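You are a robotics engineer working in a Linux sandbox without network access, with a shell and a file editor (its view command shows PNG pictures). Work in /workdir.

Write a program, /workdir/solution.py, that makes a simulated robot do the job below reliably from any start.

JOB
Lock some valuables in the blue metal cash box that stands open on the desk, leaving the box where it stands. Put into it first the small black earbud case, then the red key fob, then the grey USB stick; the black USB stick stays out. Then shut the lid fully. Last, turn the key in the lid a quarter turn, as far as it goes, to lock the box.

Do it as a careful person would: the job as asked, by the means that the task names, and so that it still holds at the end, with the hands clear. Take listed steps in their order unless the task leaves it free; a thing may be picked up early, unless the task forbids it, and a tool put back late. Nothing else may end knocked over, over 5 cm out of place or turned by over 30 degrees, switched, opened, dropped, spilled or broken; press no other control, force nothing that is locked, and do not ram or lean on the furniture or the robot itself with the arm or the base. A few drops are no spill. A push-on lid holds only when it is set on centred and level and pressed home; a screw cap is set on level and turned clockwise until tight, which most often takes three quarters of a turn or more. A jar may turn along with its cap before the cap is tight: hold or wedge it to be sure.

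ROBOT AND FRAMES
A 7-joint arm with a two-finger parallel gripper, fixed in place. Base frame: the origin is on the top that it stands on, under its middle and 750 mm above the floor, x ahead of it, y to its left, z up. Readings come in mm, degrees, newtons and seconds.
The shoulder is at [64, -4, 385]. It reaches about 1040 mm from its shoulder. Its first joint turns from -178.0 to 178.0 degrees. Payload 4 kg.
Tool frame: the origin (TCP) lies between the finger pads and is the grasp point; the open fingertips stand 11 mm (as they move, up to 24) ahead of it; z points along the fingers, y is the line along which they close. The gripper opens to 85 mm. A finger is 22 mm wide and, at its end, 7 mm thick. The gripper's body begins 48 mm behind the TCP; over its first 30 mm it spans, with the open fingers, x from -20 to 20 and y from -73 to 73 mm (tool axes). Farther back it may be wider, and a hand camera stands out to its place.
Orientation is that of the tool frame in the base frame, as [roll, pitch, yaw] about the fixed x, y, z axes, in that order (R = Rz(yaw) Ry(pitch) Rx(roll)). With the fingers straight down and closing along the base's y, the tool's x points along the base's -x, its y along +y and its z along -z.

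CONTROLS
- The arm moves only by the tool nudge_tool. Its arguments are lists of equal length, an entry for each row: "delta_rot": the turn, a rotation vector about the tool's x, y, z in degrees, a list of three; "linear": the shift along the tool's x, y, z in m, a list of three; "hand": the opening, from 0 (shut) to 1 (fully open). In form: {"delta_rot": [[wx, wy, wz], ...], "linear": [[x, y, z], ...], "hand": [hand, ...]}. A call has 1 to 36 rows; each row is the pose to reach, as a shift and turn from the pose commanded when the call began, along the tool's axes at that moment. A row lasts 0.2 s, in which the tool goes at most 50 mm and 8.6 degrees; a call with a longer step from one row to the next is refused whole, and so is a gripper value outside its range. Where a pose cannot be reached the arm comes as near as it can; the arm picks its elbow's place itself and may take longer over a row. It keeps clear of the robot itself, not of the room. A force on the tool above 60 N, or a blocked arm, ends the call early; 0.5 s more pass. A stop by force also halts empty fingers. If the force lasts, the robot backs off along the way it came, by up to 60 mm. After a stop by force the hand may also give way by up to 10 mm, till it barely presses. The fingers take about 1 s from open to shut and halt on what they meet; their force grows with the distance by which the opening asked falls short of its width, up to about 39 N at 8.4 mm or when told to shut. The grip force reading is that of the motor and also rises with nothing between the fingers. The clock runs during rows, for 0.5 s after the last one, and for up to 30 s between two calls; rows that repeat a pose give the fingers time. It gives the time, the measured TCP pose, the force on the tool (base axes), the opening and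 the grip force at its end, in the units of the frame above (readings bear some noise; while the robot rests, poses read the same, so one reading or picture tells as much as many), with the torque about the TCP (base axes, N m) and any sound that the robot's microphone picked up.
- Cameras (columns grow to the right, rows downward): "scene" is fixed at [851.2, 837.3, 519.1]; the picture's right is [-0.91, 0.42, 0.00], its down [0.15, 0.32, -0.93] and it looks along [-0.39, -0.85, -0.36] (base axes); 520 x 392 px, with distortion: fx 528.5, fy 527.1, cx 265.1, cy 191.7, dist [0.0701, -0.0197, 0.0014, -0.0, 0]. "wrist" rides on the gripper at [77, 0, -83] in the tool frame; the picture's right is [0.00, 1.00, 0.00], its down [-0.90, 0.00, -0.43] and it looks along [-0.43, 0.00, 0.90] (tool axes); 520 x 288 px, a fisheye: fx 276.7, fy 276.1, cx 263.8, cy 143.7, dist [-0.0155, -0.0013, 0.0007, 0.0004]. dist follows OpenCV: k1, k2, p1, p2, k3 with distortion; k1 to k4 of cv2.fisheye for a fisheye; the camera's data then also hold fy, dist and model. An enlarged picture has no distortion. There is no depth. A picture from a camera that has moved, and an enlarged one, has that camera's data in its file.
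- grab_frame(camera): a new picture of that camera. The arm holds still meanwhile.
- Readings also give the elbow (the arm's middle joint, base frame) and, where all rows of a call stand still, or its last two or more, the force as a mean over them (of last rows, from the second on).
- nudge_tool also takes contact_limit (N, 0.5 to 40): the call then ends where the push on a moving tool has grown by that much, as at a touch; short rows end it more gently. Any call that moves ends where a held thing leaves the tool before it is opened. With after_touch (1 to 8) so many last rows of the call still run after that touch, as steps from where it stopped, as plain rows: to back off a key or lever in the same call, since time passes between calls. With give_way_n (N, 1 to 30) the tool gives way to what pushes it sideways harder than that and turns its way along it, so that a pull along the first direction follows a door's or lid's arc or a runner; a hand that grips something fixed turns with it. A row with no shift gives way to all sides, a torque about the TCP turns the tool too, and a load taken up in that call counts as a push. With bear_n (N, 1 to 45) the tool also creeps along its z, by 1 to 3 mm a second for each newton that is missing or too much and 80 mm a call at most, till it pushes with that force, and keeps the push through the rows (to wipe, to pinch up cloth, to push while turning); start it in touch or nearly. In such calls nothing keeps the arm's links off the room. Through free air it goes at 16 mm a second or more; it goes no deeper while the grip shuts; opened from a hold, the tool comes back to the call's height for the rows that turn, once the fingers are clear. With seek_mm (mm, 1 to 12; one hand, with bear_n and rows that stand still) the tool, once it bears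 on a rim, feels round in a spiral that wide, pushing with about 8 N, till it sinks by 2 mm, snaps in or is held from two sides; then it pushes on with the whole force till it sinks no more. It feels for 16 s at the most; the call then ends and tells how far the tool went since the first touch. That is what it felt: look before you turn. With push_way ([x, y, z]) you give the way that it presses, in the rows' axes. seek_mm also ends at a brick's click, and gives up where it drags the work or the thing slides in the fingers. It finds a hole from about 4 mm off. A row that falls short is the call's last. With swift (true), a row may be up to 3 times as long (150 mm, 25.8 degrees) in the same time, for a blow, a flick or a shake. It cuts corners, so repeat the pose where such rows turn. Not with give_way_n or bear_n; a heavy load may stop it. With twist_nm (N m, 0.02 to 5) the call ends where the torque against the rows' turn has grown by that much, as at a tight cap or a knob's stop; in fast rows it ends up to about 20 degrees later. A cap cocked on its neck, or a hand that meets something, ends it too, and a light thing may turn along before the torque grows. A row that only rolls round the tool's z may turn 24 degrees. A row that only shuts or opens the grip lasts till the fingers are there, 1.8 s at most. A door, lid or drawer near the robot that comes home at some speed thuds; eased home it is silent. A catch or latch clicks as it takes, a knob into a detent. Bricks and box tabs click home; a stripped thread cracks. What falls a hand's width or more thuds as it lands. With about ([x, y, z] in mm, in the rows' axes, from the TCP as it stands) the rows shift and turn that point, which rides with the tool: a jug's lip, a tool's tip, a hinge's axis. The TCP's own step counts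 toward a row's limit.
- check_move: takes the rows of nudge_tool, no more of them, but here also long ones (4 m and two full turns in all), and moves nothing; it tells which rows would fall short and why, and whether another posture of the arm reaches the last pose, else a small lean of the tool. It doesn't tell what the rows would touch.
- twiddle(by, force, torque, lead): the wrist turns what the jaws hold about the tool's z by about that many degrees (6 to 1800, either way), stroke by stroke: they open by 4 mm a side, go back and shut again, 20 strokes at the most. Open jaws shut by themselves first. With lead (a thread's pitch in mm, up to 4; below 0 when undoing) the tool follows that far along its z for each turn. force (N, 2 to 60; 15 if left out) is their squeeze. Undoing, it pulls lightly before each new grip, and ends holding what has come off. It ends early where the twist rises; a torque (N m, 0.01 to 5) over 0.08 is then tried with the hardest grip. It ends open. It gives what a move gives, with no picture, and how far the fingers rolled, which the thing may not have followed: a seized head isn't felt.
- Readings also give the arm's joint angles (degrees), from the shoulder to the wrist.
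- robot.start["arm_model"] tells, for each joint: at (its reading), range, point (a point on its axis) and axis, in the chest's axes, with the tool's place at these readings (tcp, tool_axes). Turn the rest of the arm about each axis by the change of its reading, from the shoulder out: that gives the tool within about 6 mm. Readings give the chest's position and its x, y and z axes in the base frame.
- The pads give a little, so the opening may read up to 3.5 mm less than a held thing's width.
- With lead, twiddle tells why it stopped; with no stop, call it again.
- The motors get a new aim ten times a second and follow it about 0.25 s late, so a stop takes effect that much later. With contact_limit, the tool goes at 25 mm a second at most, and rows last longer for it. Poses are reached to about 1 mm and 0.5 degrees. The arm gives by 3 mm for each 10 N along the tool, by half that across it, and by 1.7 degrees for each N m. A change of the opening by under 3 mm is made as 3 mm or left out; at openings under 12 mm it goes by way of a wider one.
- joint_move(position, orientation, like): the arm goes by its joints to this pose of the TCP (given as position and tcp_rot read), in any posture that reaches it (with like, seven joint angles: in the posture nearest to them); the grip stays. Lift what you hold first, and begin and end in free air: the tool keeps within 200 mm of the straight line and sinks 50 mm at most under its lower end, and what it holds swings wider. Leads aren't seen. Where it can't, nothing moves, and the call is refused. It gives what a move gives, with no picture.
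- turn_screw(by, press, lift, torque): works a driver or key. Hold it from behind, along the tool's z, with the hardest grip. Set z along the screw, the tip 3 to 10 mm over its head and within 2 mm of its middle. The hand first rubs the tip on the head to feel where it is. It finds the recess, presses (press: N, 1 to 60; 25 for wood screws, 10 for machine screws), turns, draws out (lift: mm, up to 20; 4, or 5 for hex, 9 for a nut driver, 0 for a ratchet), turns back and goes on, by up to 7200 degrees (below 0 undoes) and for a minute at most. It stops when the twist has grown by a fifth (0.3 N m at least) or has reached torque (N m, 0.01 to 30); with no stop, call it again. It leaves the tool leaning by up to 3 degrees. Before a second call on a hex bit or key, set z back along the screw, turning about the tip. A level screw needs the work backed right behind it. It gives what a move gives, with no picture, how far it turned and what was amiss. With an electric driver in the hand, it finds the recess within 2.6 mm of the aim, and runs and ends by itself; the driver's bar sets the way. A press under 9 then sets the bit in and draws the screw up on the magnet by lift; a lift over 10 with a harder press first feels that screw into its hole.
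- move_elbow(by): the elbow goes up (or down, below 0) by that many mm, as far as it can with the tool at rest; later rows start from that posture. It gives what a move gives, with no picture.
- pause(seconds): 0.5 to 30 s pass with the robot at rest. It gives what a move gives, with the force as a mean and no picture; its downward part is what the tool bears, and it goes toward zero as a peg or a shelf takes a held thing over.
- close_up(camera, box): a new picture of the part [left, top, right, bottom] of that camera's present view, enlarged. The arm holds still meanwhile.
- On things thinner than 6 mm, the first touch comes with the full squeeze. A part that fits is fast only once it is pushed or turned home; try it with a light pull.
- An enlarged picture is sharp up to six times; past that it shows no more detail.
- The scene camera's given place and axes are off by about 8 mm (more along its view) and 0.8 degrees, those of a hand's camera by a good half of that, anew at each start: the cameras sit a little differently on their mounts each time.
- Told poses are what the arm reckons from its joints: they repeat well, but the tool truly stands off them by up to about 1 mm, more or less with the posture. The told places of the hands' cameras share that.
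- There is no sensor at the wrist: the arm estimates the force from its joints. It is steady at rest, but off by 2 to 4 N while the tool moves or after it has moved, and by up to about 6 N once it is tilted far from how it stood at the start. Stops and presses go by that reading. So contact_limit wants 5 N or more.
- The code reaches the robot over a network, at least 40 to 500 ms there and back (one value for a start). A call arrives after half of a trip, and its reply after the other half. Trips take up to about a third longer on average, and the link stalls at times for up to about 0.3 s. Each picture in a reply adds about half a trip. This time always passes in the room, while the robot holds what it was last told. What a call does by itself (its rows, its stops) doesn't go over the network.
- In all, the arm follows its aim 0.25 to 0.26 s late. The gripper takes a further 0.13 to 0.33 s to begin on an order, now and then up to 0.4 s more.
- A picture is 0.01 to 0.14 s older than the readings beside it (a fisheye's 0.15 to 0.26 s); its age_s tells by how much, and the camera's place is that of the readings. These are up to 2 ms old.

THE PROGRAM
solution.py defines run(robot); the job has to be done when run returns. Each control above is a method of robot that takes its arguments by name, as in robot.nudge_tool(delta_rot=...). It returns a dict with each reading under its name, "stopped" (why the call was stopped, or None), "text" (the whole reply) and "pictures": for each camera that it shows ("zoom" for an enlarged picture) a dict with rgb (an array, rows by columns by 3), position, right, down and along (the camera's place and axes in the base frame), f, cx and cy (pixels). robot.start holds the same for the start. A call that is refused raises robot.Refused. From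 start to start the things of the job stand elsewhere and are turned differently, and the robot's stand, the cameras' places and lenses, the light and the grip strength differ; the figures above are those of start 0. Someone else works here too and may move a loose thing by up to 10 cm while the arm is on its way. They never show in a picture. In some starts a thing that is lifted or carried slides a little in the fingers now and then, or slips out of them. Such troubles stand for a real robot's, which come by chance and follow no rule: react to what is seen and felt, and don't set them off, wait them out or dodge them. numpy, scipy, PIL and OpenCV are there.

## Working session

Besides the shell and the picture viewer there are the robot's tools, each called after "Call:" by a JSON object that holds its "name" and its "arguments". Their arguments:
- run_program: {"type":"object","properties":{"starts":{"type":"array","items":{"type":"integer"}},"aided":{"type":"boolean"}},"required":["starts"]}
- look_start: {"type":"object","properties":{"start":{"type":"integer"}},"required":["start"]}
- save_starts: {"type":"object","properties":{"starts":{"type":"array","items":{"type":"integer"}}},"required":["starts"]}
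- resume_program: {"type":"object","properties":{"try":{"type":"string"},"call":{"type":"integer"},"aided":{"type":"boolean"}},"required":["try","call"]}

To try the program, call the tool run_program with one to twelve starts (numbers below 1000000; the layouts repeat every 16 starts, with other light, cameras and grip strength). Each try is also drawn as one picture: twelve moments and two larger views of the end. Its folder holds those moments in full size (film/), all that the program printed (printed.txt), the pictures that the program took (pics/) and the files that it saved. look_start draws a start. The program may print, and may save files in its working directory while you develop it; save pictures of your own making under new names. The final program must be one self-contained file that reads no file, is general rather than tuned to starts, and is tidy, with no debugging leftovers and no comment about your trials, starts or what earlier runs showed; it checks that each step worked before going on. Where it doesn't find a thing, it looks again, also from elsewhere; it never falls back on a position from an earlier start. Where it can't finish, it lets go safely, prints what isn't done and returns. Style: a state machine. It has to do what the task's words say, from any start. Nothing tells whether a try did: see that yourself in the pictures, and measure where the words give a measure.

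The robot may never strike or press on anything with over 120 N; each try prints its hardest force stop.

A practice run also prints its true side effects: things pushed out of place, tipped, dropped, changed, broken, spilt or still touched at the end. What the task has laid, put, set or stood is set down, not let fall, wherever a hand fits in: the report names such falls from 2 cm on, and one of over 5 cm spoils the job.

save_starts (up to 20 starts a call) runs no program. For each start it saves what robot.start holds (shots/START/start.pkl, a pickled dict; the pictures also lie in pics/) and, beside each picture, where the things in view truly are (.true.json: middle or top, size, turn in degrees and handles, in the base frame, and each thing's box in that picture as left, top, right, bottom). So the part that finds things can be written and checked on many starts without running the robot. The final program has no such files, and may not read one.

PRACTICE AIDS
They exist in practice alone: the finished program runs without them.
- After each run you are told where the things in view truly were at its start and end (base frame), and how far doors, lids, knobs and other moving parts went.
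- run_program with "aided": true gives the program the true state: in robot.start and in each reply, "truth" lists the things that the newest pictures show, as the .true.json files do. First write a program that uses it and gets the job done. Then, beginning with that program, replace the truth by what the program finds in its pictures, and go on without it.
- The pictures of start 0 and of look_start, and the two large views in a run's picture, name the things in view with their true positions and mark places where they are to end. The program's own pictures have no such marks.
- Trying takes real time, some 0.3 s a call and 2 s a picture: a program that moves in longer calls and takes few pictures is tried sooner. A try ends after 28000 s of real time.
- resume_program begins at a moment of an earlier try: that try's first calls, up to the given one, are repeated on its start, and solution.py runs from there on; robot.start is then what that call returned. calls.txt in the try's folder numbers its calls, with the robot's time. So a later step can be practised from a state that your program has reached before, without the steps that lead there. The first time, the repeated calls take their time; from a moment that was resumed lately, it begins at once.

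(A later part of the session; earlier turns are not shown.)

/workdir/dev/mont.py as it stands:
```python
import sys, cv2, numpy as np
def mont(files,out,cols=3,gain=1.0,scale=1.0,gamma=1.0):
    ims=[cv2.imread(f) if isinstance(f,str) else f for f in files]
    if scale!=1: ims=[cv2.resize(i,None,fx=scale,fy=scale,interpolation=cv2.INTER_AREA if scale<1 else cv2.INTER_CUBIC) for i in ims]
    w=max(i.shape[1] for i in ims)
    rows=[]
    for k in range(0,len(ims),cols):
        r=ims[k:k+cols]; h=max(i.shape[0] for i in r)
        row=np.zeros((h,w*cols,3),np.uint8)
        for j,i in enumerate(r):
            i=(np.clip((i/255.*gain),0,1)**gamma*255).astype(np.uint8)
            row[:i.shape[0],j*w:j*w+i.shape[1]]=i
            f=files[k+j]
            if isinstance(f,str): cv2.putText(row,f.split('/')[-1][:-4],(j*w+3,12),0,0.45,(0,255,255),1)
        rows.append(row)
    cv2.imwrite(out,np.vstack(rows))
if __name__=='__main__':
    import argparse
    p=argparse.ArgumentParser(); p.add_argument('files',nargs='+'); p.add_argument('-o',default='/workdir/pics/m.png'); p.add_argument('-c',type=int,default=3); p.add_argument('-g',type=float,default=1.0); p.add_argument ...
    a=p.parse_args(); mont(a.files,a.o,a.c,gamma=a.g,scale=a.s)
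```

View /workdir/start0/pics/000_scene.png

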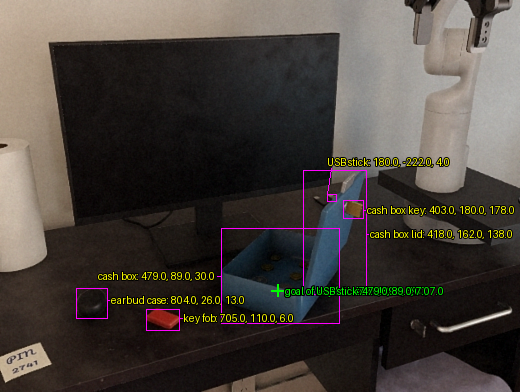

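```bash
cd /workdir; python3 dev/mont.py $(for i in $(seq 0 15); do echo shots/$i/pics/000_scene.png; done) -c 4 -s 0.9 -g 0.8; python3 - <<'E'
import pickle,json,numpy as np
np.set_printoptions(precision=0,suppress=True,linewidth=170)
for s in list(range(76)):
    try: st=pickle.load(open(f'shots/{s}/start.pkl','rb'))
    except: continue
    c=st['pictures']['scene']
    if s<16:
        T={}
        for cam in('scene','wrist'):
            for t in json.load(open(f'shots/{s}/pics/000_{cam}.true.json'))['things']: T[t['name']]=t
        print(s,{k:(v['centre'][:2],v.get('yaw')) for k,v in T.items() if 'lid' not in k and 'box key' not in k})
    if s<32 or c['position'][2]>800: print('   ',s,np.array(c['position']),round(c['f']),np.array(st['position']),np.array(st['tcp_rot']))
E
```

```text
0 {'earbud case': ([804.0, 26.0], -109.0), 'cash box': ([479.0, 89.0], 40.0), 'key fob': ([705.0, 110.0], -55.0), 'USB stick': ([180.0, -222.0], 180.0)}
    0 [851. 837. 519.] 528 [380. 321. 452.] [180.   0. 180.]
1 {'earbud case': ([703.0, 10.0], 90.0), 'cash box': ([391.0, 88.0], 169.0), 'key fob': ([615.0, 161.0], 86.0), 'USB stick': ([220.0, -222.0], 180.0), 'monitor': ([537.0, -135.0], 180.0)}
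    1 [ 360. 1181.  482.] 528 [ 295. -233.  400.] [-180.    0.  180.]
2 {'earbud case': ([576.0, -2.0], 173.0), 'cash box': ([402.0, 84.0], -147.0), 'key fob': ([825.0, 8.0], -168.0), 'USB stick': ([180.0, -222.0], 180.0), 'monitor': ([537.0, -135.0], 180.0), 'coin': ([439.0, 168.0], -151.0), 'monitor cord': ([653.0, -241.0], None)}
    2 [266. 885. 464.] 453 [478. -25. 388.] [ 180.    0. -180.]
3 {'earbud case': ([854.0, -66.0], 171.0), 'cash box': ([540.0, 92.0], -64.0), 'key fob': ([791.0, 160.0], -160.0), 'USB stick': ([180.0, -222.0], 180.0), 'coin': ([480.0, 104.0], -60.0)}
    3 [817. 920. 362.] 528 [445. 312. 399.] [ 180.    0. -180.]
4 {'earbud case': ([651.0, -342.0], -148.0), 'cash box': ([281.0, -88.0], 152.0), 'key fob': ([503.0, -321.0], 79.0), 'USB stick': ([6.0, -249.0], 135.0), 'monitor': ([320.0, -440.0], 135.0), 'coin': ([225.0, -72.0], 155.0)}
    4 [1367.  982.  625.] 528 [ 417. -159.  400.] [180.   0. 180.]
5 {'earbud case': ([744.0, 32.0], -161.0), 'cash box': ([384.0, 85.0], -81.0), 'key fob': ([615.0, 120.0], -138.0), 'USB stick': ([180.0, -222.0], 180.0), 'monitor': ([537.0, -135.0], 180.0), 'coin': ([393.0, 118.0], -79.0)}
    5 [830. 682. 569.] 505 [404. 182. 449.] [ 180.    0. -180.]
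6 {'earbud case': ([555.0, 121.0], 164.0), 'cash box': ([374.0, 118.0], 165.0), 'key fob': ([731.0, 121.0], 2.0), 'USB stick': ([180.0, -222.0], 180.0), 'monitor': ([537.0, -135.0], 180.0), 'monitor power point switch': ([690.0, -337.0], None), 'coin': ([446.0, 87.0], 169.0)}
    6 [ 522. 1232.  421.] 528 [458. -43. 432.] [ 180.    0. -180.]
7 {'earbud case': ([914.0, 40.0], 141.0), 'cash box': ([494.0, 123.0], 93.0), 'key fob': ([821.0, 145.0], 148.0), 'USB stick': ([180.0, -222.0], 180.0), 'monitor': ([535.0, -132.0], 178.0), 'monitor power point switch': ([690.0, -337.0], None), 'monitor plug': ([690.0, -329.0], 180.0), 'coin': ([545.0, 89.0], 98.0), 'monitor cord': ([652.0, -239.0], None)}
    7 [-45. 788. 581.] 528 [456. -86. 409.] [-180.    0. -180.]
8 {'earbud case': ([131.0, -813.0], 29.0), 'cash box': ([95.0, -345.0], 18.0), 'key fob': ([68.0, -582.0], 128.0), 'USB stick': ([-222.0, -180.0], 90.0)}
    8 [  714. -1102.   399.] 445 [ 468. -276.  360.] [ 180.    0. -180.]
9 {'earbud case': ([444.0, 53.0], -82.0), 'cash box': ([297.0, 141.0], -175.0), 'key fob': ([613.0, 152.0], -22.0), 'USB stick': ([130.0, -222.0], 180.0), 'monitor': ([487.0, -135.0], 180.0), 'monitor power point switch': ([640.0, -337.0], None), 'monitor plug': ([640.0, -329.0], 180.0), 'monitor cord': ([602.0, -242.0], None)}
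    9 [324. 861. 471.] 523 [ 413. -203.  410.] [180.   0. 180.]
10 {'earbud case': ([771.0, -1.0], -172.0), 'cash box': ([396.0, 102.0], 79.0), 'key fob': ([640.0, 38.0], 126.0), 'USB stick': ([180.0, -222.0], 180.0), 'monitor': ([537.0, -135.0], 180.0), 'coin': ([437.0, 56.0], 83.0)}
    10 [-121. 1558.  542.] 528 [460.  18. 450.] [ 180.    0. -180.]
11 {'earbud case': ([270.0, -829.0], 13.0), 'cash box': ([200.0, -303.0], 19.0), 'key fob': ([262.0, -552.0], 151.0), 'USB stick': ([-122.0, -180.0], 90.0), 'monitor': ([-35.0, -537.0], 90.0), 'coin': ([181.0, -361.0], 23.0)}
    11 [  843. -1010.   421.] 425 [  99. -435.  441.] [-180.    0.  180.]
12 {'earbud case': ([700.0, 9.0], -140.0), 'cash box': ([422.0, 79.0], 13.0), 'key fob': ([795.0, 16.0], 56.0), 'USB stick': ([130.0, -222.0], 180.0), 'monitor': ([487.0, -135.0], 180.0), 'coin': ([359.0, 12.0], 9.0)}
    12 [824. 742. 553.] 500 [468.  93. 364.] [180.   0. 180.]
13 {'earbud case': ([700.0, 108.0], 82.0), 'cash box': ([362.0, 104.0], 71.0), 'key fob': ([798.0, 49.0], 10.0), 'USB stick': ([130.0, -222.0], 180.0), 'monitor': ([487.0, -135.0], 180.0), 'coin': ([339.0, 78.0], 74.0), 'monitor cord': ([602.0, -242.0], None)}
    13 [282. 937. 374.] 441 [506.   7. 416.] [180.   0. 180.]
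14 {'earbud case': ([538.0, 139.0], -87.0), 'cash box': ([390.0, 111.0], -88.0), 'key fob': ([616.0, 34.0], -100.0), 'USB stick': ([180.0, -222.0], 180.0), 'monitor': ([537.0, -134.0], 180.0), 'monitor power point switch': ([690.0, -337.0], None), 'monitor plug': ([690.0, -329.0], 180.0), 'monitor cord': ([653.0, -241.0], None), 'coin': ([348.0, 48.0], -92.0)}
    14 [916. 968. 530.] 528 [536. -88. 382.] [ 180.   -0. -180.]
15 {'earbud case': ([849.0, -4.0], 162.0), 'cash box': ([303.0, 106.0], 54.0), 'key fob': ([658.0, -3.0], -10.0), 'USB stick': ([180.0, -222.0], 180.0), 'monitor': ([537.0, -135.0], 180.0), 'coin': ([344.0, 93.0], 58.0)}
    15 [ 763. 1238.  489.] 528 [396. 233. 426.] [-180.   -0.  180.]
    16 [1040.  600.  506.] 460 [491.  61. 366.] [-180.    0.  180.]
    17 [163. 832. 359.] 477 [460. -15. 436.] [180.   0. 180.]
    18 [ 127. 1224.  467.] 528 [523. 149. 411.] [180.   0. 180.]
    19 [599. 884. 587.] 528 [387. 249. 450.] [-180.   -0. -180.]
    20 [634. 552. 595.] 440 [ 159. -431.  404.] [180.   0. 180.]
    21 [335. 851. 480.] 520 [ 371. -273.  463.] [-180.    0. -180.]
    22 [236. 913. 485.] 489 [329. 300. 388.] [-180.    0. -180.]
    23 [-34. 780. 613.] 528 [499.  11. 363.] [-180.    0. -180.]
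    24 [ 749. -949.  450.] 430 [ 106. -447.  385.] [-180.   -0. -180.]
    25 [142. 883. 536.] 510 [332. 318. 425.] [-180.    0.  180.]
    26 [ -94. 1108.  620.] 528 [ 296. -232.  399.] [180.   0. 180.]
    27 [ 1171. -1168.   545.] 528 [ 439. -136.  413.] [ 180.    0. -180.]
    28 [1014.  978.  763.] 528 [ 448. -101.  463.] [180.  -0. 180.]
    29 [184. 906. 471.] 446 [ 473. -226.  408.] [-180.   -0. -180.]
    30 [ 766. 1049.  529.] 528 [ 444. -120.  415.] [-180.    0.  180.]
    31 [ 565. 1255.  575.] 528 [ 444. -181.  399.] [-180.    0. -180.]
    52 [ 378. -502. 1115.] 508 [ 481. -253.  377.] [ 180.    0. -180.]
```

View /workdir/pics/m.png

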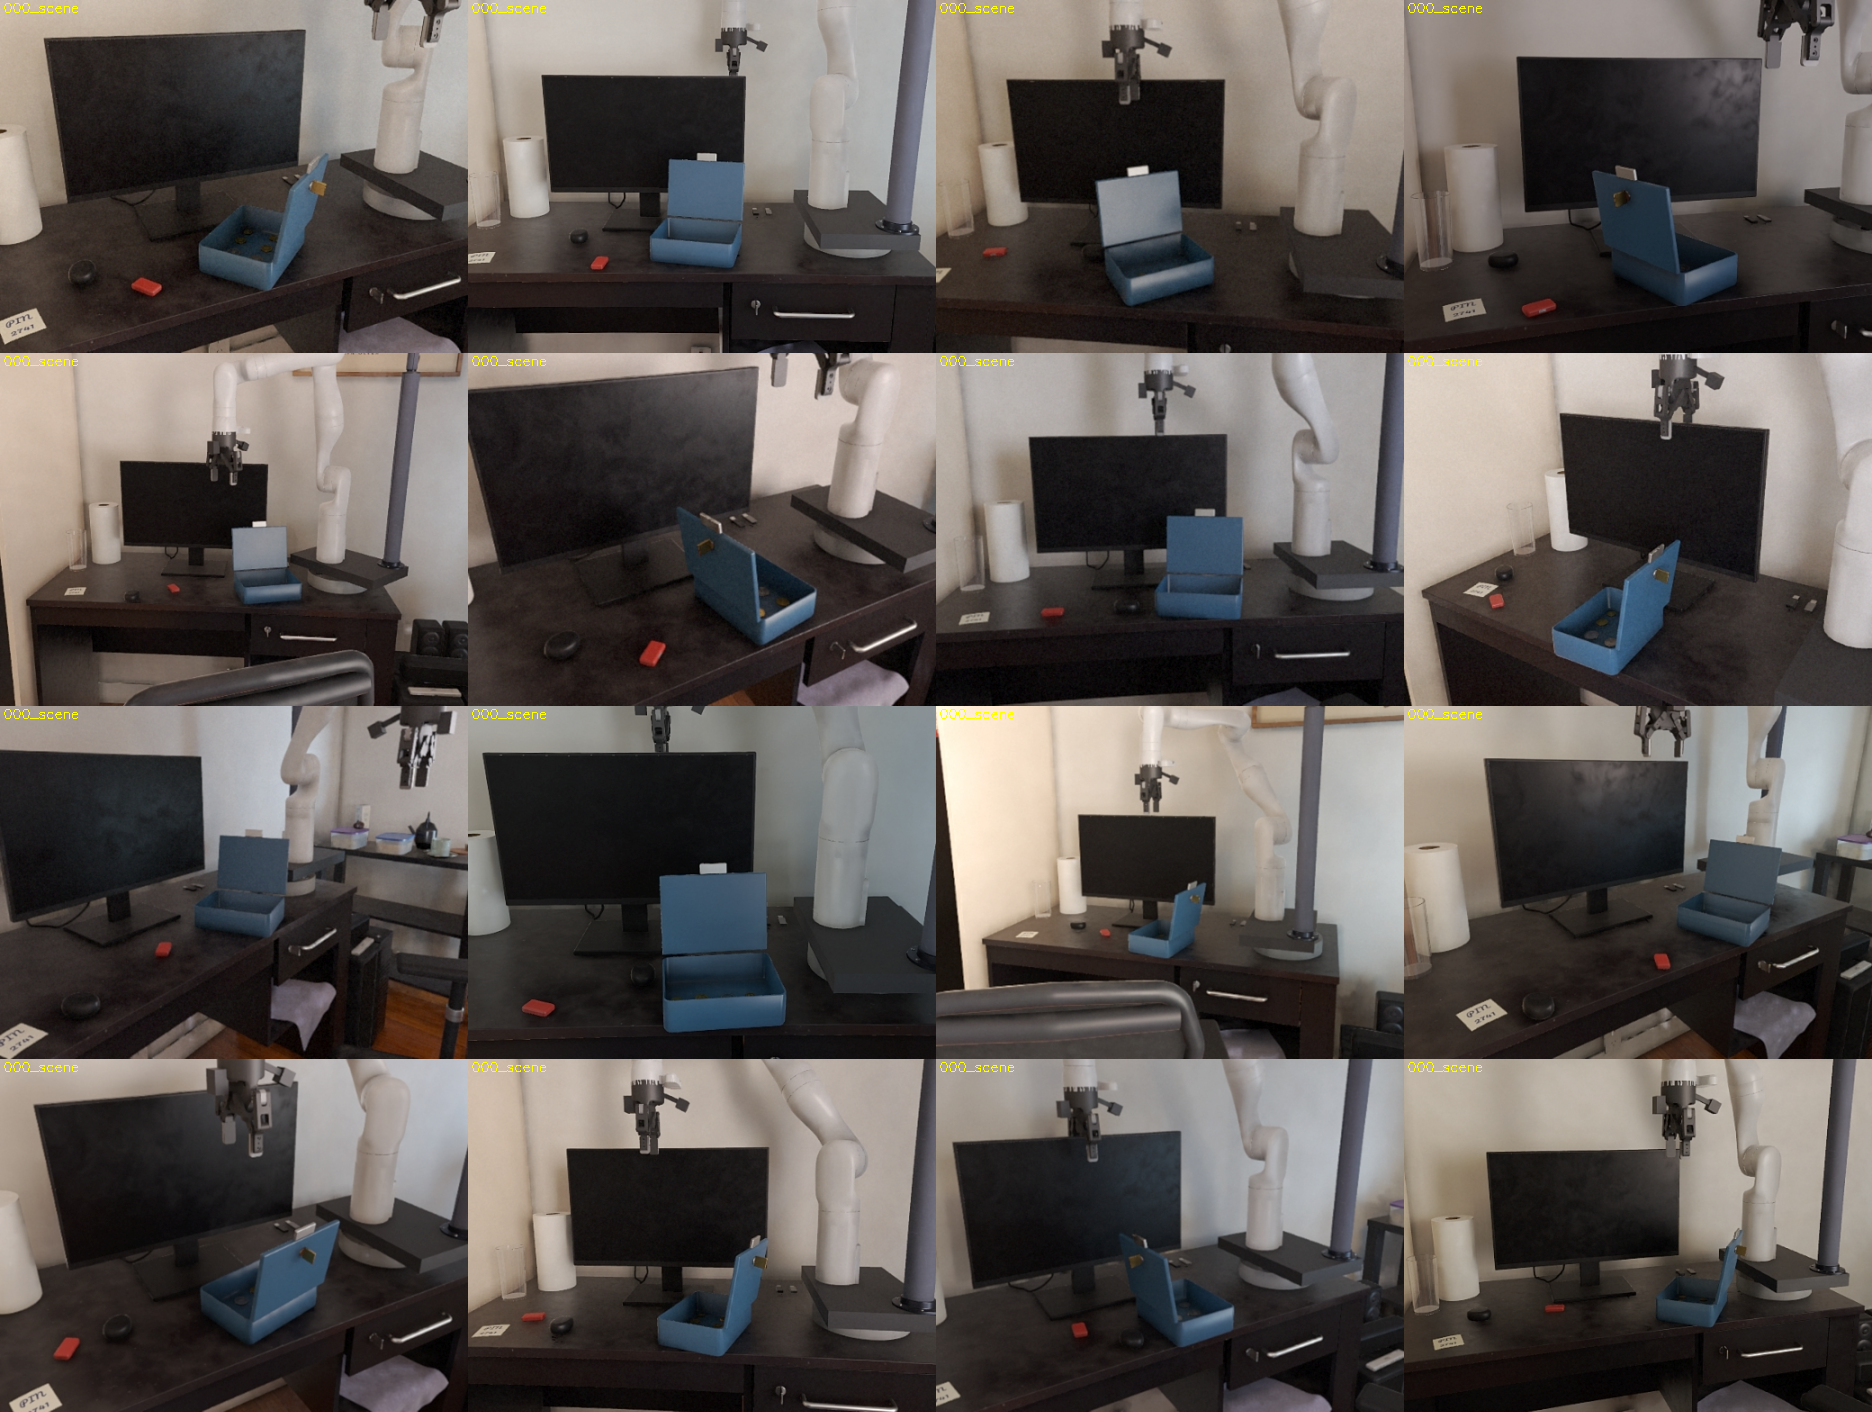

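```bash
mkdir -p /workdir/src && cd /workdir/src && cat > a_geometry.py <<'E'
"""Lock an earbud case, a key fob and a grey USB stick in the cash box.

Lengths are in mm and angles in degrees. A frame is a 4 x 4 matrix in the
robot's base frame, whose z = 0 is the desk top. The constants are the sizes of
the parts; where the parts stand is found in the pictures.
"""
import collections
import enum
import itertools
from typing import NamedTuple

import cv2
import numpy as np
from scipy import ndimage, optimize, sparse, spatial
from scipy.spatial.transform import Rotation


class Trouble(Exception):
    """A step did not work."""


# ---------------------------------------------------------------- geometry

def frame(origin, axes):
    result = np.eye(4)
    result[:3, :3], result[:3, 3] = np.transpose(axes), origin
    return result


def shift(x=0.0, y=0.0, z=0.0):
    offset = np.stack(np.broadcast_arrays(x, y, z), -1)
    result = np.tile(np.eye(4), offset.shape[:-1] + (1, 1))
    result[..., :3, 3] = offset
    return result


def spin(x=0.0, y=0.0, z=0.0):
    """The frame turned by a rotation vector."""
    vector = np.stack(np.broadcast_arrays(x, y, z), -1)
    result = np.tile(np.eye(4), vector.shape[:-1] + (1, 1))
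    turn = Rotation.from_rotvec(np.radians(vector.reshape(-1, 3)))
    result[..., :3, :3] = turn.as_matrix().reshape(vector.shape[:-1] + (3, 3))
    return result


def standing(x, y, yaw):
    """The frame of something that stands on the desk."""
    return shift(x, y) @ spin(z=yaw)


def spot_of(where):
    """The x, y and yaw of a frame."""
    return np.array([*where[:2, 3], np.degrees(np.arctan2(where[1, 0], where[0, 0]))])


def placed(where, points):
    return np.asarray(points) @ np.swapaxes(where[..., :3, :3], -1, -2) + where[..., None, :3, 3]


def turn_vector(where):
    return Rotation.from_matrix(where[..., :3, :3]).as_rotvec(degrees=True)


def wrapped(angle, period=360):
    return (angle + period / 2) % period - period / 2


def combinations(*choices):
    """One array for each list of choices; together they hold every combination."""
    return np.array(list(itertools.product(*choices)), float).T


class Block(NamedTuple):
    """A cuboid. Its corners are rounded by `corner` in plan and by `edge` in height."""
    low: tuple
    high: tuple
    corner: float = 0.0
    edge: float = 0.0
    where: np.ndarray = np.eye(4)

    def at(self, where):
        return self._replace(where=where)

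    def grown(self, margin):
        return self._replace(low=np.subtract(self.low, margin), high=np.add(self.high, margin))

    def hull(self):
        """Points whose convex hull is the block."""
        quarter = np.linspace(0, np.pi / 2, 5) if self.corner else [0]
        *side, around, up = combinations((-1, 1), (-1, 1), (-1, 1), quarter, quarter[::2])
        side = np.transpose(side)
        reach = self.corner - self.edge * (1 - np.cos(up))
        inset = np.column_stack([self.corner - reach * np.cos(around),
                                 self.corner - reach * np.sin(around),
                                 self.edge * (1 - np.sin(up))])
        return placed(self.where, np.where(side > 0, self.high, self.low) - side * inset)

    def distance(self, points):
        """The distance of points from the block, below 0 inside it."""
        middle = placed(self.where, [np.add(self.high, self.low) / 2])[0]
        local = self.where[:3, :3].T @ (points.reshape(-1, 3) - middle).T
        beyond = np.abs(local) - np.subtract(self.high, self.low)[:, None] / 2
        outside = np.sqrt((np.maximum(beyond, 0) ** 2).sum(0))
        return (outside + np.minimum(beyond.max(0), 0)).reshape(points.shape[:-1])


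DOWN = spin(y=180)
RANDOM = np.random.default_rng(0)

# The cash box: x runs along the hinge, y towards it.
TRAY = Block((-100, -74.5, 0), (100, 74.5, 60), 10, 1)
TRAY_WALLS = (Block((-100, -75, 0), (100, -72, 60)), Block((-100, 72, 0), (100, 78, 62)),
              Block((-100, -75, 0), (-97, 75, 60)), Block((97, -75, 0), (100, 75, 60)))
TRAY_FLOOR = 5
HINGE = shift(0, 77, 61)
LID = Block((-100, -152, 0), (100, -2, 9), 3, 3)
LID_OPEN = 100
TAB = Block((-25, -172, 2.5), (25, -152, 8.5))
KEYHOLE = shift(0, -122, 0)
KEY_BOW = Block((-1.5, -12, 13), (1.5, 12, 37))

# The desk and the monitor: y points to the user.
DESK = Block((-600, -260, -30), (600, 260, 0))
WALLS = (Block((-2000, -500, 0), (2000, -270, 2000)), Block((610, -500, 0), (900, 2000, 2000)),
         Block((-900, -500, 0), (-650, 2000, 2000)))
SCREEN = Block((-270, -9, 100), (270, 9, 422))
MONITOR = (SCREEN, Block((-210, -45, 120), (210, -9, 400)), Block((-35, -78, 0), (35, -9, 300)),
           Block((-118, -111, 0), (118, 59, 12)))

# The robot's own plate, column and post.
STAND = (Block((-85, -132, 0), (118, 217, 100)), Block((14, -46, 0), (106, 46, 435)),
         Block((-78, 144, 0), (-22, 200, 1500)))


def lid_frame(box, angle):
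    return box @ HINGE @ spin(x=-np.asarray(angle))


def key_frame(box, turn):
    return lid_frame(box, 0) @ KEYHOLE @ spin(z=turn)


E
cat > c_vision.py <<'E'
# ------------------------------------------------------------------ vision

def lightness(rgb):
    return np.log(rgb.mean(2) + 4)


def blueness(rgb):
    return (rgb[..., 2] - rgb[..., 0]) / (rgb[..., 2] + rgb[..., 0] + 20)


class Camera:
    """A camera, with the shift and turn by which it sits off its told place."""

    def __init__(self, name, doubt):
        self.name, self.doubt, self.error = name, np.repeat(doubt, 3), np.zeros(6)


class View:
    """An undistorted picture. `clear` marks the pixels that the hand leaves free."""

    def __init__(self, camera, picture, hand):
        self.camera, self.focus = camera, picture['f']
        self.middle = np.array([picture['cx'], picture['cy']])
        self.told = frame(picture['position'], [picture[k] for k in ('right', 'down', 'along')])
        self.rgb = cv2.GaussianBlur(np.asarray(picture['rgb'], np.float32), (0, 0), 0.8)
        self.clear = np.ones(self.rgb.shape[:2], np.float32)
        for pixel, depth, radius in zip(*self.project(hand[:, :3]), hand[:, 3]):
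            if depth > radius + 20:
                cv2.circle(self.clear, tuple(int(v) for v in pixel),
                           int((radius + 7) * self.focus / depth), 0, -1)

    def pose(self, error=None):
        error = self.camera.error if error is None else error
        return self.told @ shift(*error[:3]) @ spin(*error[3:])

    def project(self, points, error=None):
        """The pixels and depths of points."""
        pose = self.pose(error)
        local = (points - pose[:3, 3]) @ pose[:3, :3]
        depth = np.maximum(local[..., 2], 1)
        return local[..., :2] * (self.focus / depth[..., None]) + self.middle, depth

    def read(self, image, points):
        """An image's values at rows of points; nan where they are out of sight."""
        pixels = self.project(points)[0].astype(np.float32)
        image = np.where(self.clear > 0, image, np.float32(np.nan))
        return cv2.remap(image, pixels, None, cv2.INTER_LINEAR, borderValue=np.nan)


def search(score, centre, span, blurs):
    """The best spot on the desk by a score that is narrowed from blur to blur."""
    spots = np.r_[centre, 0] + RANDOM.uniform(-1, 1, (30000, 3)) * (span, span, 180)
    for blur in blurs:
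        scores = score(standing(*spots.T), blur)
        best = spots[np.argsort(-scores)[:300]]
        spots = np.repeat(best, 20, 0)
        spots[1:] += RANDOM.normal(size=spots[1:].shape) * blur * (0.5, 0.5, 0.12)
    return standing(*best[0]), scores.max()


def rim(block, axes, margin, count=7):
    """Points round a flat block's rectangle, `margin` outside it."""
    along = np.linspace(-0.85, 0.85, count)
    unit = np.hstack([combinations(along, (-1, 1)), combinations((-1, 1), along)]).T
    half = np.subtract(block.high, block.low)[axes] / 2
    points = np.tile(np.add(block.high, block.low) / 2, (len(unit), 1))
    points[:, axes] += unit * half + margin * np.trunc(unit)
    return points


def dark_rectangle(views, block, axes):
    """A score for a flat block that is darker than what lies round it."""
    images = [lightness(view.rgb) for view in views]

    def score(frames, blur):
        inner, outer = (placed(frames, rim(block, axes, side * blur)) for side in (-1, 1))
        steps = [view.read(image, outer) - view.read(image, inner)
                 for view, image in zip(views, images)]
        return np.nan_to_num(np.clip(steps, -0.8, 0.8)).mean((0, 2))
    return score


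def find_desk(views, box):
    top = DESK._replace(low=(*DESK.low[:2], 0))
    return search(dark_rectangle(views, top, [0, 1]), box[:2, 3], 600, (60, 35, 20, 12, 7, 5))


def find_monitor(views, desk):
    return search(dark_rectangle(views, SCREEN, [0, 2]), desk[:2, 3], 600, (45, 28, 16, 10, 6, 4))


def find_box(views, centre, span, lid):
    """Where the box stands, roughly: blue on its faces, and not on the desk round it."""
    images = [np.clip(blueness(view.rgb) / 0.25, 0, 1) for view in views]

    def score(frames, blur):
        faces = np.vstack([rim(TRAY, [0, 1], -blur, 3) + (0, 0, height) for height in (-20, 25)]
                          + [placed(lid_frame(np.eye(4), lid), rim(LID, [0, 1], -blur, 5))])
        around = np.vstack([rim(TRAY, [0, 1], 2 * blur, 4) + (0, 0, -30),
                            placed(lid_frame(np.eye(4), lid), rim(LID, [0, 1], 2 * blur, 4))])
        return sum(weight * np.nan_to_num(view.read(image, placed(frames, points))).mean(1)
                   for view, image in zip(views, images)
                   for weight, points in ((1, faces), (-0.7, around))) / len(views)
    return search(score, centre, span, (25, 16, 10, 7, 5))


E
cd /workdir/dev && cat > off.py <<'E'
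import sys,glob,pickle,json,numpy as np,cv2,types
np.set_printoptions(precision=1,suppress=True,linewidth=170)
def load():
    m=types.ModuleType('S'); sys.modules['S']=m
    exec(compile(''.join(open(f).read() for f in sorted(glob.glob('/workdir/src/*.py'))),'S','exec'),m.__dict__); return m
S=load()
ROOM={4:(-45,(320,-440)),8:(-90,(-135,-537)),11:(-90,(-35,-537)),9:(0,(487,-135)),12:(0,(487,-135)),13:(0,(487,-135))}
def room(s):
    yaw,c=ROOM.get(s%16,(0,(537,-135))); return S.standing(*c,yaw)@S.shift(-537,135)
def layout(s):
    T={}
    for k in range(s%16,76,16):
        for f in glob.glob(f'/workdir/shots/{k}/pics/*.true.json'):
            for t in json.load(open(f))['things']: T.setdefault(t['name'],t)
    return T
def tframe(t): return S.standing(*t['centre'][:2],t['yaw'])
def undist(p):
    K=np.array([[p['f'],0,p['cx']],[0,p.get('fy',p['f']),p['cy']],[0,0,1]]); q=dict(p); h,w=p['rgb'].shape[:2]
    if p['model']=='fisheye':
        N=np.array([[190,0,260],[0,190,h/2],[0,0,1.]]); m=cv2.fisheye.initUndistortRectifyMap(K,np.array(p['dist']),np.eye(3),N,(w,h),cv2.CV_32FC1)
    else:
        N=np.array([[p['f'],0,p['cx']],[0,p['f'],p['cy']],[0,0,1.]]); m=cv2.initUndistortRectifyMap(K,np.array(p['dist']),np.eye(3),N,(w,h),cv2.CV_32FC1)
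    q.update(rgb=cv2.remap(p['rgb'],*m,cv2.INTER_LINEAR,borderMode=cv2.BORDER_REPLICATE),f=N[0,0],cx=N[0,2],cy=N[1,2]); return q
def err(F,G,period=360):
    d=S.spot_of(np.linalg.inv(G)@F); d[2]=S.wrapped(d[2],period); return d
def draw(v,blocks,col=(0,255,255),im=None):
    if im is None: im=np.ascontiguousarray((255*(v.rgb[...,::-1]/255)**.7*(.6+.4*v.clear[...,None])).astype(np.uint8))
    for b in blocks: cv2.polylines(im,[(cv2.convexHull(np.clip(v.project(b.hull())[0],-2e4,2e4).astype(np.float32))*16).astype(np.int32)],True,col,1,cv2.LINE_AA,4)
    return im
E
cat > t5.py <<'E'
from off import *
import time
for s in range(0,76):
    try: st=pickle.load(open(f'/workdir/shots/{s}/start.pkl','rb'))
    except: continue
    V=[S.View(S.Camera(n,(8,.8)),undist(st['pictures'][n]),np.zeros((0,4))) for n in('scene','wrist')]
    t=time.time(); b,sb=S.find_box(V,(200,0),800,100); d,sd=S.find_desk(V,b); m,sm=S.find_monitor(V,d)
    print(s,err(b,tframe(layout(s)['cash box'])),round(sb,2),'desk',err(d,room(s)@S.shift(445,-65),180),round(sd,2),'mon',err(m,room(s)@S.shift(537,-109),180),round(sm,2),round(time.time()-t,1))
E
python3 t5.py
```

```text
0 [-4.1 -3.6  3.1] 0.47 desk [  61.8 -268.3   88.1] 0.16 mon [-21.4 -48.5  -9.6] 0.29 1.2
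1 [ 0.7 23.5 -1.9] 0.47 desk [ 104.6 -127.9   87.5] 0.12 mon [ -4.5 -19.2  -2.5] 0.32 1.3
2 [-38.4   3.3 -90.5] 0.31 desk [-10.6  11.4   0.6] 0.13 mon [16.4 20.7 -1.3] 0.28 1.3
3 [ 3.2 -0.9  0.2] 0.5 desk [ 351.1 -211.1  -87.6] 0.13 mon [-1.7 -9.5 -3.1] 0.35 1.2
4 [ -20.4 -131.8   15.6] 0.19 desk [  0.3 126.2 -16.6] 0.13 mon [8.5 4.3 1. ] 0.24 1.2
5 [6.5 3.7 0.4] 0.54 desk [  94.9 -342.8  -89.9] 0.21 mon [ 10.  -11.5  -3.8] 0.34 1.2
6 [-7.5 10.4  4.1] 0.41 desk [  26.8 -101.5   20. ] 0.1 mon [ 12.5 -13.   -0.9] 0.21 1.2
7 [ 5.7 29.8 -1.7] 0.36 desk [ 568.3 -463.1   18.5] 0.15 mon [-45.7  53.   -6.4] 0.29 1.4
8 [-5.1 33.8  1.3] 0.29 desk [-315.5  197.    42.8] 0.12 mon [-16.2  -6.6   0.4] 0.26 1.3
9 [-5.2  7.3  2.6] 0.37 desk [305.5 -93.6 -84. ] 0.13 mon [ 7.1 -1.8  3.7] 0.27 1.2
10 [-4.3 -8.3  1. ] 0.32 desk [-5.5 63.3  0.5] 0.17 mon [  41.9 -104.8   21.7] 0.31 1.1
11 [-6.8 -1.4 -1.8] 0.52 desk [  62.4 -219.1   75.1] 0.14 mon [-2.8  2.4  1. ] 0.38 1.2
12 [ 0.2 -2.7  0.5] 0.49 desk [ 324.2 -340.2  -89.3] 0.14 mon [1.6 6.1 2.5] 0.35 1.1
13 [-13.5 -10.4  -1.1] 0.33 desk [ 338.8 -333.7  -90. ] 0.16 mon [ 13.3 -13.5  -0.1] 0.37 1.2
14 [-11.7  11.2   0.6] 0.4 desk [174.9 213.6  89.4] 0.14 mon [ 6.3 23.   3.6] 0.25 1.4
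15 [-2.8 11.2  3.4] 0.26 desk [-10.1  29.6  -4. ] 0.12 mon [-6.  -2.8 -3.4] 0.36 1.4
16 [ 10.3 -18.    0.7] 0.35 desk [  21.2 -268.8   72.9] 0.13 mon [-0.8 -4.8 -3. ] 0.3 1.3
17 [17.3 -5.2  1.3] 0.45 desk [ 423.6 -357.7  -72.4] 0.15 mon [ -6.6 -21.4  -1.3] 0.3 1.3
18 [ 0.2  1.9 -1.1] 0.35 desk [-8.8  4.  -0.4] 0.18 mon [-79.5 107.1  46.4] 0.24 1.3
19 [-3.6 -5.4  0.8] 0.53 desk [ 228.6 -267.   -89.5] 0.14 mon [  3.7 -10.4  -5.4] 0.36 1.3
20 [ 8.9 42.8  1.5] 0.31 desk [601.8  36.5  23.6] 0.13 mon [ 19.  -56.5   3.3] 0.35 1.2
21 [-28.    4.5  -3.4] 0.29 desk [381.5 235.1  10. ] 0.14 mon [3.1 4.5 5.6] 0.44 1.2
22 [-3.7  6.9  1.7] 0.62 desk [ 272.8 -234.3  -84.4] 0.14 mon [ 11.  -15.3  -0.7] 0.31 1.0
23 [ 0.4 10.7 -0.4] 0.44 desk [ 333.2 -336.4  -89.9] 0.15 mon [-11.4  -0.3  -0.2] 0.37 1.3
24 [-8.5 -0.  -1. ] 0.52 desk [363.8 743.3  22.8] 0.14 mon [147.4 152.  -67.9] 0.19 1.3
25 [-8.   5.2 -0.9] 0.66 desk [  -1.4 -258.1  -89.5] 0.15 mon [11.4 -3.4 -2.8] 0.35 1.2
26 [28.7  8.8  0.8] 0.38 desk [ 10.4 -19.2   0.9] 0.15 mon [-8.6 47.7 -1.7] 0.3 1.2
27 [ -5.3 -23.9  -1.6] 0.19 desk [-381.2 -496.2  -15.7] 0.13 mon [24.7 16.9  1.9] 0.35 1.2
28 [-13.2   6.2  -2.1] 0.48 desk [-15.    0.2  -0.1] 0.21 mon [-21.5 -13.1  -2.5] 0.34 1.2
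29 [ 7.7 11.  -1.4] 0.32 desk [251.2 -17.5  82.7] 0.1 mon [ 2.7 -6.  -0.2] 0.27 1.2
30 [ 4.3 -1.1 -1. ] 0.36 desk [ 188.5 -336.9   84.3] 0.12 mon [ 3.4 22.6  6.6] 0.29 1.1
31 [-12.9  -0.3  -2.2] 0.3 desk [ 194.3 -146.3   86.9] 0.18 mon [ -1.2 -12.9  -0.8] 0.38 1.0
32 [14.1  1.   2.1] 0.31 desk [-136.2   70.4  -17. ] 0.15 mon [12.4 10.1  0.5] 0.38 0.9
33 [ 2.5 -7.3  0.4] 0.6 desk [ 434.1 -339.4  -72.3] 0.17 mon [ 7.4  5.6 -0.5] 0.32 0.9
34 [17.   9.7  1.7] 0.23 desk [  90.1 -271.3  -88.6] 0.15 mon [-0.2 -8.7  0.2] 0.42 1.0
35 [-6.7 -5.8 -0.4] 0.41 desk [  63.4 -101.1   87.4] 0.14 mon [-13.1  -9.7   0.1] 0.32 1.0
36 [-2.6  8.4  1.5] 0.23 desk [ 170.4 -338.9   89. ] 0.14 mon [  9.5 -31.   12.1] 0.32 1.1
37 [-11.3  14.5  -0.4] 0.44 desk [ 204.8 -338.1   88.5] 0.15 mon [ 5.1 -2.   0.2] 0.3 1.0
38 [-8.3  4.   0.9] 0.52 desk [-6.3 -1.1 -0.9] 0.18 mon [ 12.3 -14.3   0.8] 0.33 1.2
39 [-3.2  3.5 -1.9] 0.41 desk [ 371.9 -345.9  -89.4] 0.13 mon [ 3.6  1.2 -0.8] 0.39 1.2
40 [6.4 2.5 1.1] 0.47 desk [-138.7  302.4  -33.1] 0.17 mon [-10.    4.   -1.1] 0.24 1.2
41 [-2.3 31.3  0.7] 0.36 desk [ 336.  -342.7   89.5] 0.12 mon [ -1.7 -54.6  13.3] 0.33 1.2
42 [-13.9   1.1  -1.5] 0.39 desk [ 126.1 -255.9  -47.3] 0.13 mon [  4.1 -43.8   9.7] 0.36 1.2
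43 [ 2.4 -3.9  0.4] 0.41 desk [ 174.5 -340.1  -89.9] 0.17 mon [ 7.4 18.7  2. ] 0.26 1.2
45 [-14.7  -9.   -2.3] 0.43 desk [-5.6 16.6  1.2] 0.15 mon [ 6.3  2.7 -1. ] 0.41 1.3
46 [ 6.7 -1.1  2.1] 0.43 desk [ 355.3 -336.3   89.5] 0.13 mon [-88.3 -70.3  12.3] 0.22 1.3
47 [ 6.2  6.6 -0.9] 0.31 desk [-130.6 -207.4   -0.9] 0.13 mon [-3.  -0.7  0.8] 0.36 1.2
48 [ 0.6  2.6 -2.2] 0.6 desk [  80.7 -255.8   89. ] 0.16 mon [-0.8  8.2  0.1] 0.38 1.1
49 [ 26.6 -15.6   0.3] 0.38 desk [-16.6   2.2  -0.3] 0.15 mon [-33.9  58.4  -9.2] 0.28 1.0
50 [  -1.5  -70.1 -179.3] 0.22 desk [189.7 557.5 -76.6] 0.13 mon [ -0.9 -10.7  -1.3] 0.32 1.2
51 [-3.3 -3.9 -0.7] 0.4 desk [ 118.5 -238.9   89.6] 0.17 mon [ 4.7 -2.3  0. ] 0.4 1.2
52 [  0.1 -40.2  17.7] 0.2 desk [-16.2 -10.    1.5] 0.16 mon [-389.   71.   46.] 0.14 1.2
53 [-7.2 -0.9 -1.9] 0.63 desk [  87.8 -433.7   89.1] 0.13 mon [-5.5 15.9  0.2] 0.39 1.1
54 [ 4.1 -1.9  0.2] 0.3 desk [ 153.2 -149.3   87.5] 0.17 mon [-17.    5.5   8.1] 0.25 1.2
55 [ 8.6 -8.  -2.3] 0.31 desk [ -0.5 326.4  89.7] 0.13 mon [14.9 29.  -3. ] 0.28 1.2
56 [ -1.7 -25.1   2.4] 0.34 desk [ 205.3 -340.2   89.3] 0.16 mon [31.2  1.5 -2.1] 0.31 1.2
57 [-6.9 -7.2  1.3] 0.41 desk [ 174.5 -340.2  -89.7] 0.16 mon [19.5 -9.2 -0.3] 0.35 1.0
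58 [-10.5 -19.8   2.6] 0.27 desk [126.4 328.2 -86.6] 0.13 mon [ 10.8 -26.1   6.4] 0.23 1.1
59 [10.9 -0.9  0.7] 0.47 desk [ 169.4 -334.3  -89.9] 0.17 mon [-21.1  -9.2  -1.9] 0.32 1.1
60 [-17.3  -4.4  -2. ] 0.43 desk [ 165.1 -187.1  -77.9] 0.12 mon [-8.4 -5.5 -0.7] 0.3 1.1
61 [9.2 8.6 2.9] 0.44 desk [ 357.2 -202.9  -86.4] 0.16 mon [ 8.6 -7.2  2.7] 0.35 1.0
62 [-11.1   9.2   0.5] 0.28 desk [ 347.6 -340.8  -89.5] 0.14 mon [ 0.6 -0.7  0.2] 0.27 1.0
63 [73.5 14.3  2.9] 0.18 desk [ 314.9 -337.9   88.5] 0.16 mon [ 3.8 -5.4 -3.5] 0.37 0.9
64 [-8.   4.9 -0.7] 0.46 desk [-16.8 130.7  -1. ] 0.22 mon [-3.8 -5.   0.2] 0.35 1.0
65 [-0.1 -3.  -0.9] 0.49 desk [ -69.6 -378.7   55.3] 0.12 mon [-2.1 -9.  -1.2] 0.24 0.9
66 [ 3.4 -7.  -0.8] 0.32 desk [-4.3  8.  -0.5] 0.14 mon [-57.3  85.9  32.8] 0.28 0.9
67 [-3.5 -0.7  0.2] 0.47 desk [ 102.4 -254.   -89.8] 0.12 mon [-9.9  3.8  0.3] 0.37 1.0
68 [ -6.1 -35.1  -0.3] 0.31 desk [ 173.8 -336.6   89.8] 0.15 mon [-3.6 37.  -4.6] 0.27 1.0
69 [ 5.6 -1.4  0.5] 0.47 desk [ 256.2 -342.2  -80.1] 0.13 mon [10.7 -6.9 -0. ] 0.23 1.1
70 [-5.6 -1.9  0.5] 0.68 desk [ 336.9 -207.1  -79.2] 0.14 mon [  4.9 -30.2  11.3] 0.31 1.0
71 [ 7.  -2.   2.4] 0.43 desk [ 364.4 -332.5   89.6] 0.14 mon [-7.  43.9 -1.6] 0.32 1.0
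72 [-24.2   0.8   1. ] 0.33 desk [-317.7   56.1  -36.8] 0.15 mon [-45.  -56.4   1. ] 0.25 1.0
73 [-1.9 -7.5  0.3] 0.36 desk [ 288.9 -227.9   89.4] 0.15 mon [ 3.3 21.8 -2.8] 0.34 0.9
74 [-6.5 14.3 -1.3] 0.34 desk [ 234.7 -228.2  -89.5] 0.15 mon [-22.2  18.5  -2. ] 0.31 0.9
75 [ -12.5   54.3 -176. ] 0.16 desk [ 13.7 633.1 -53.7] 0.17 mon [223.1 494.3 -40. ] 0.25 1.0
```

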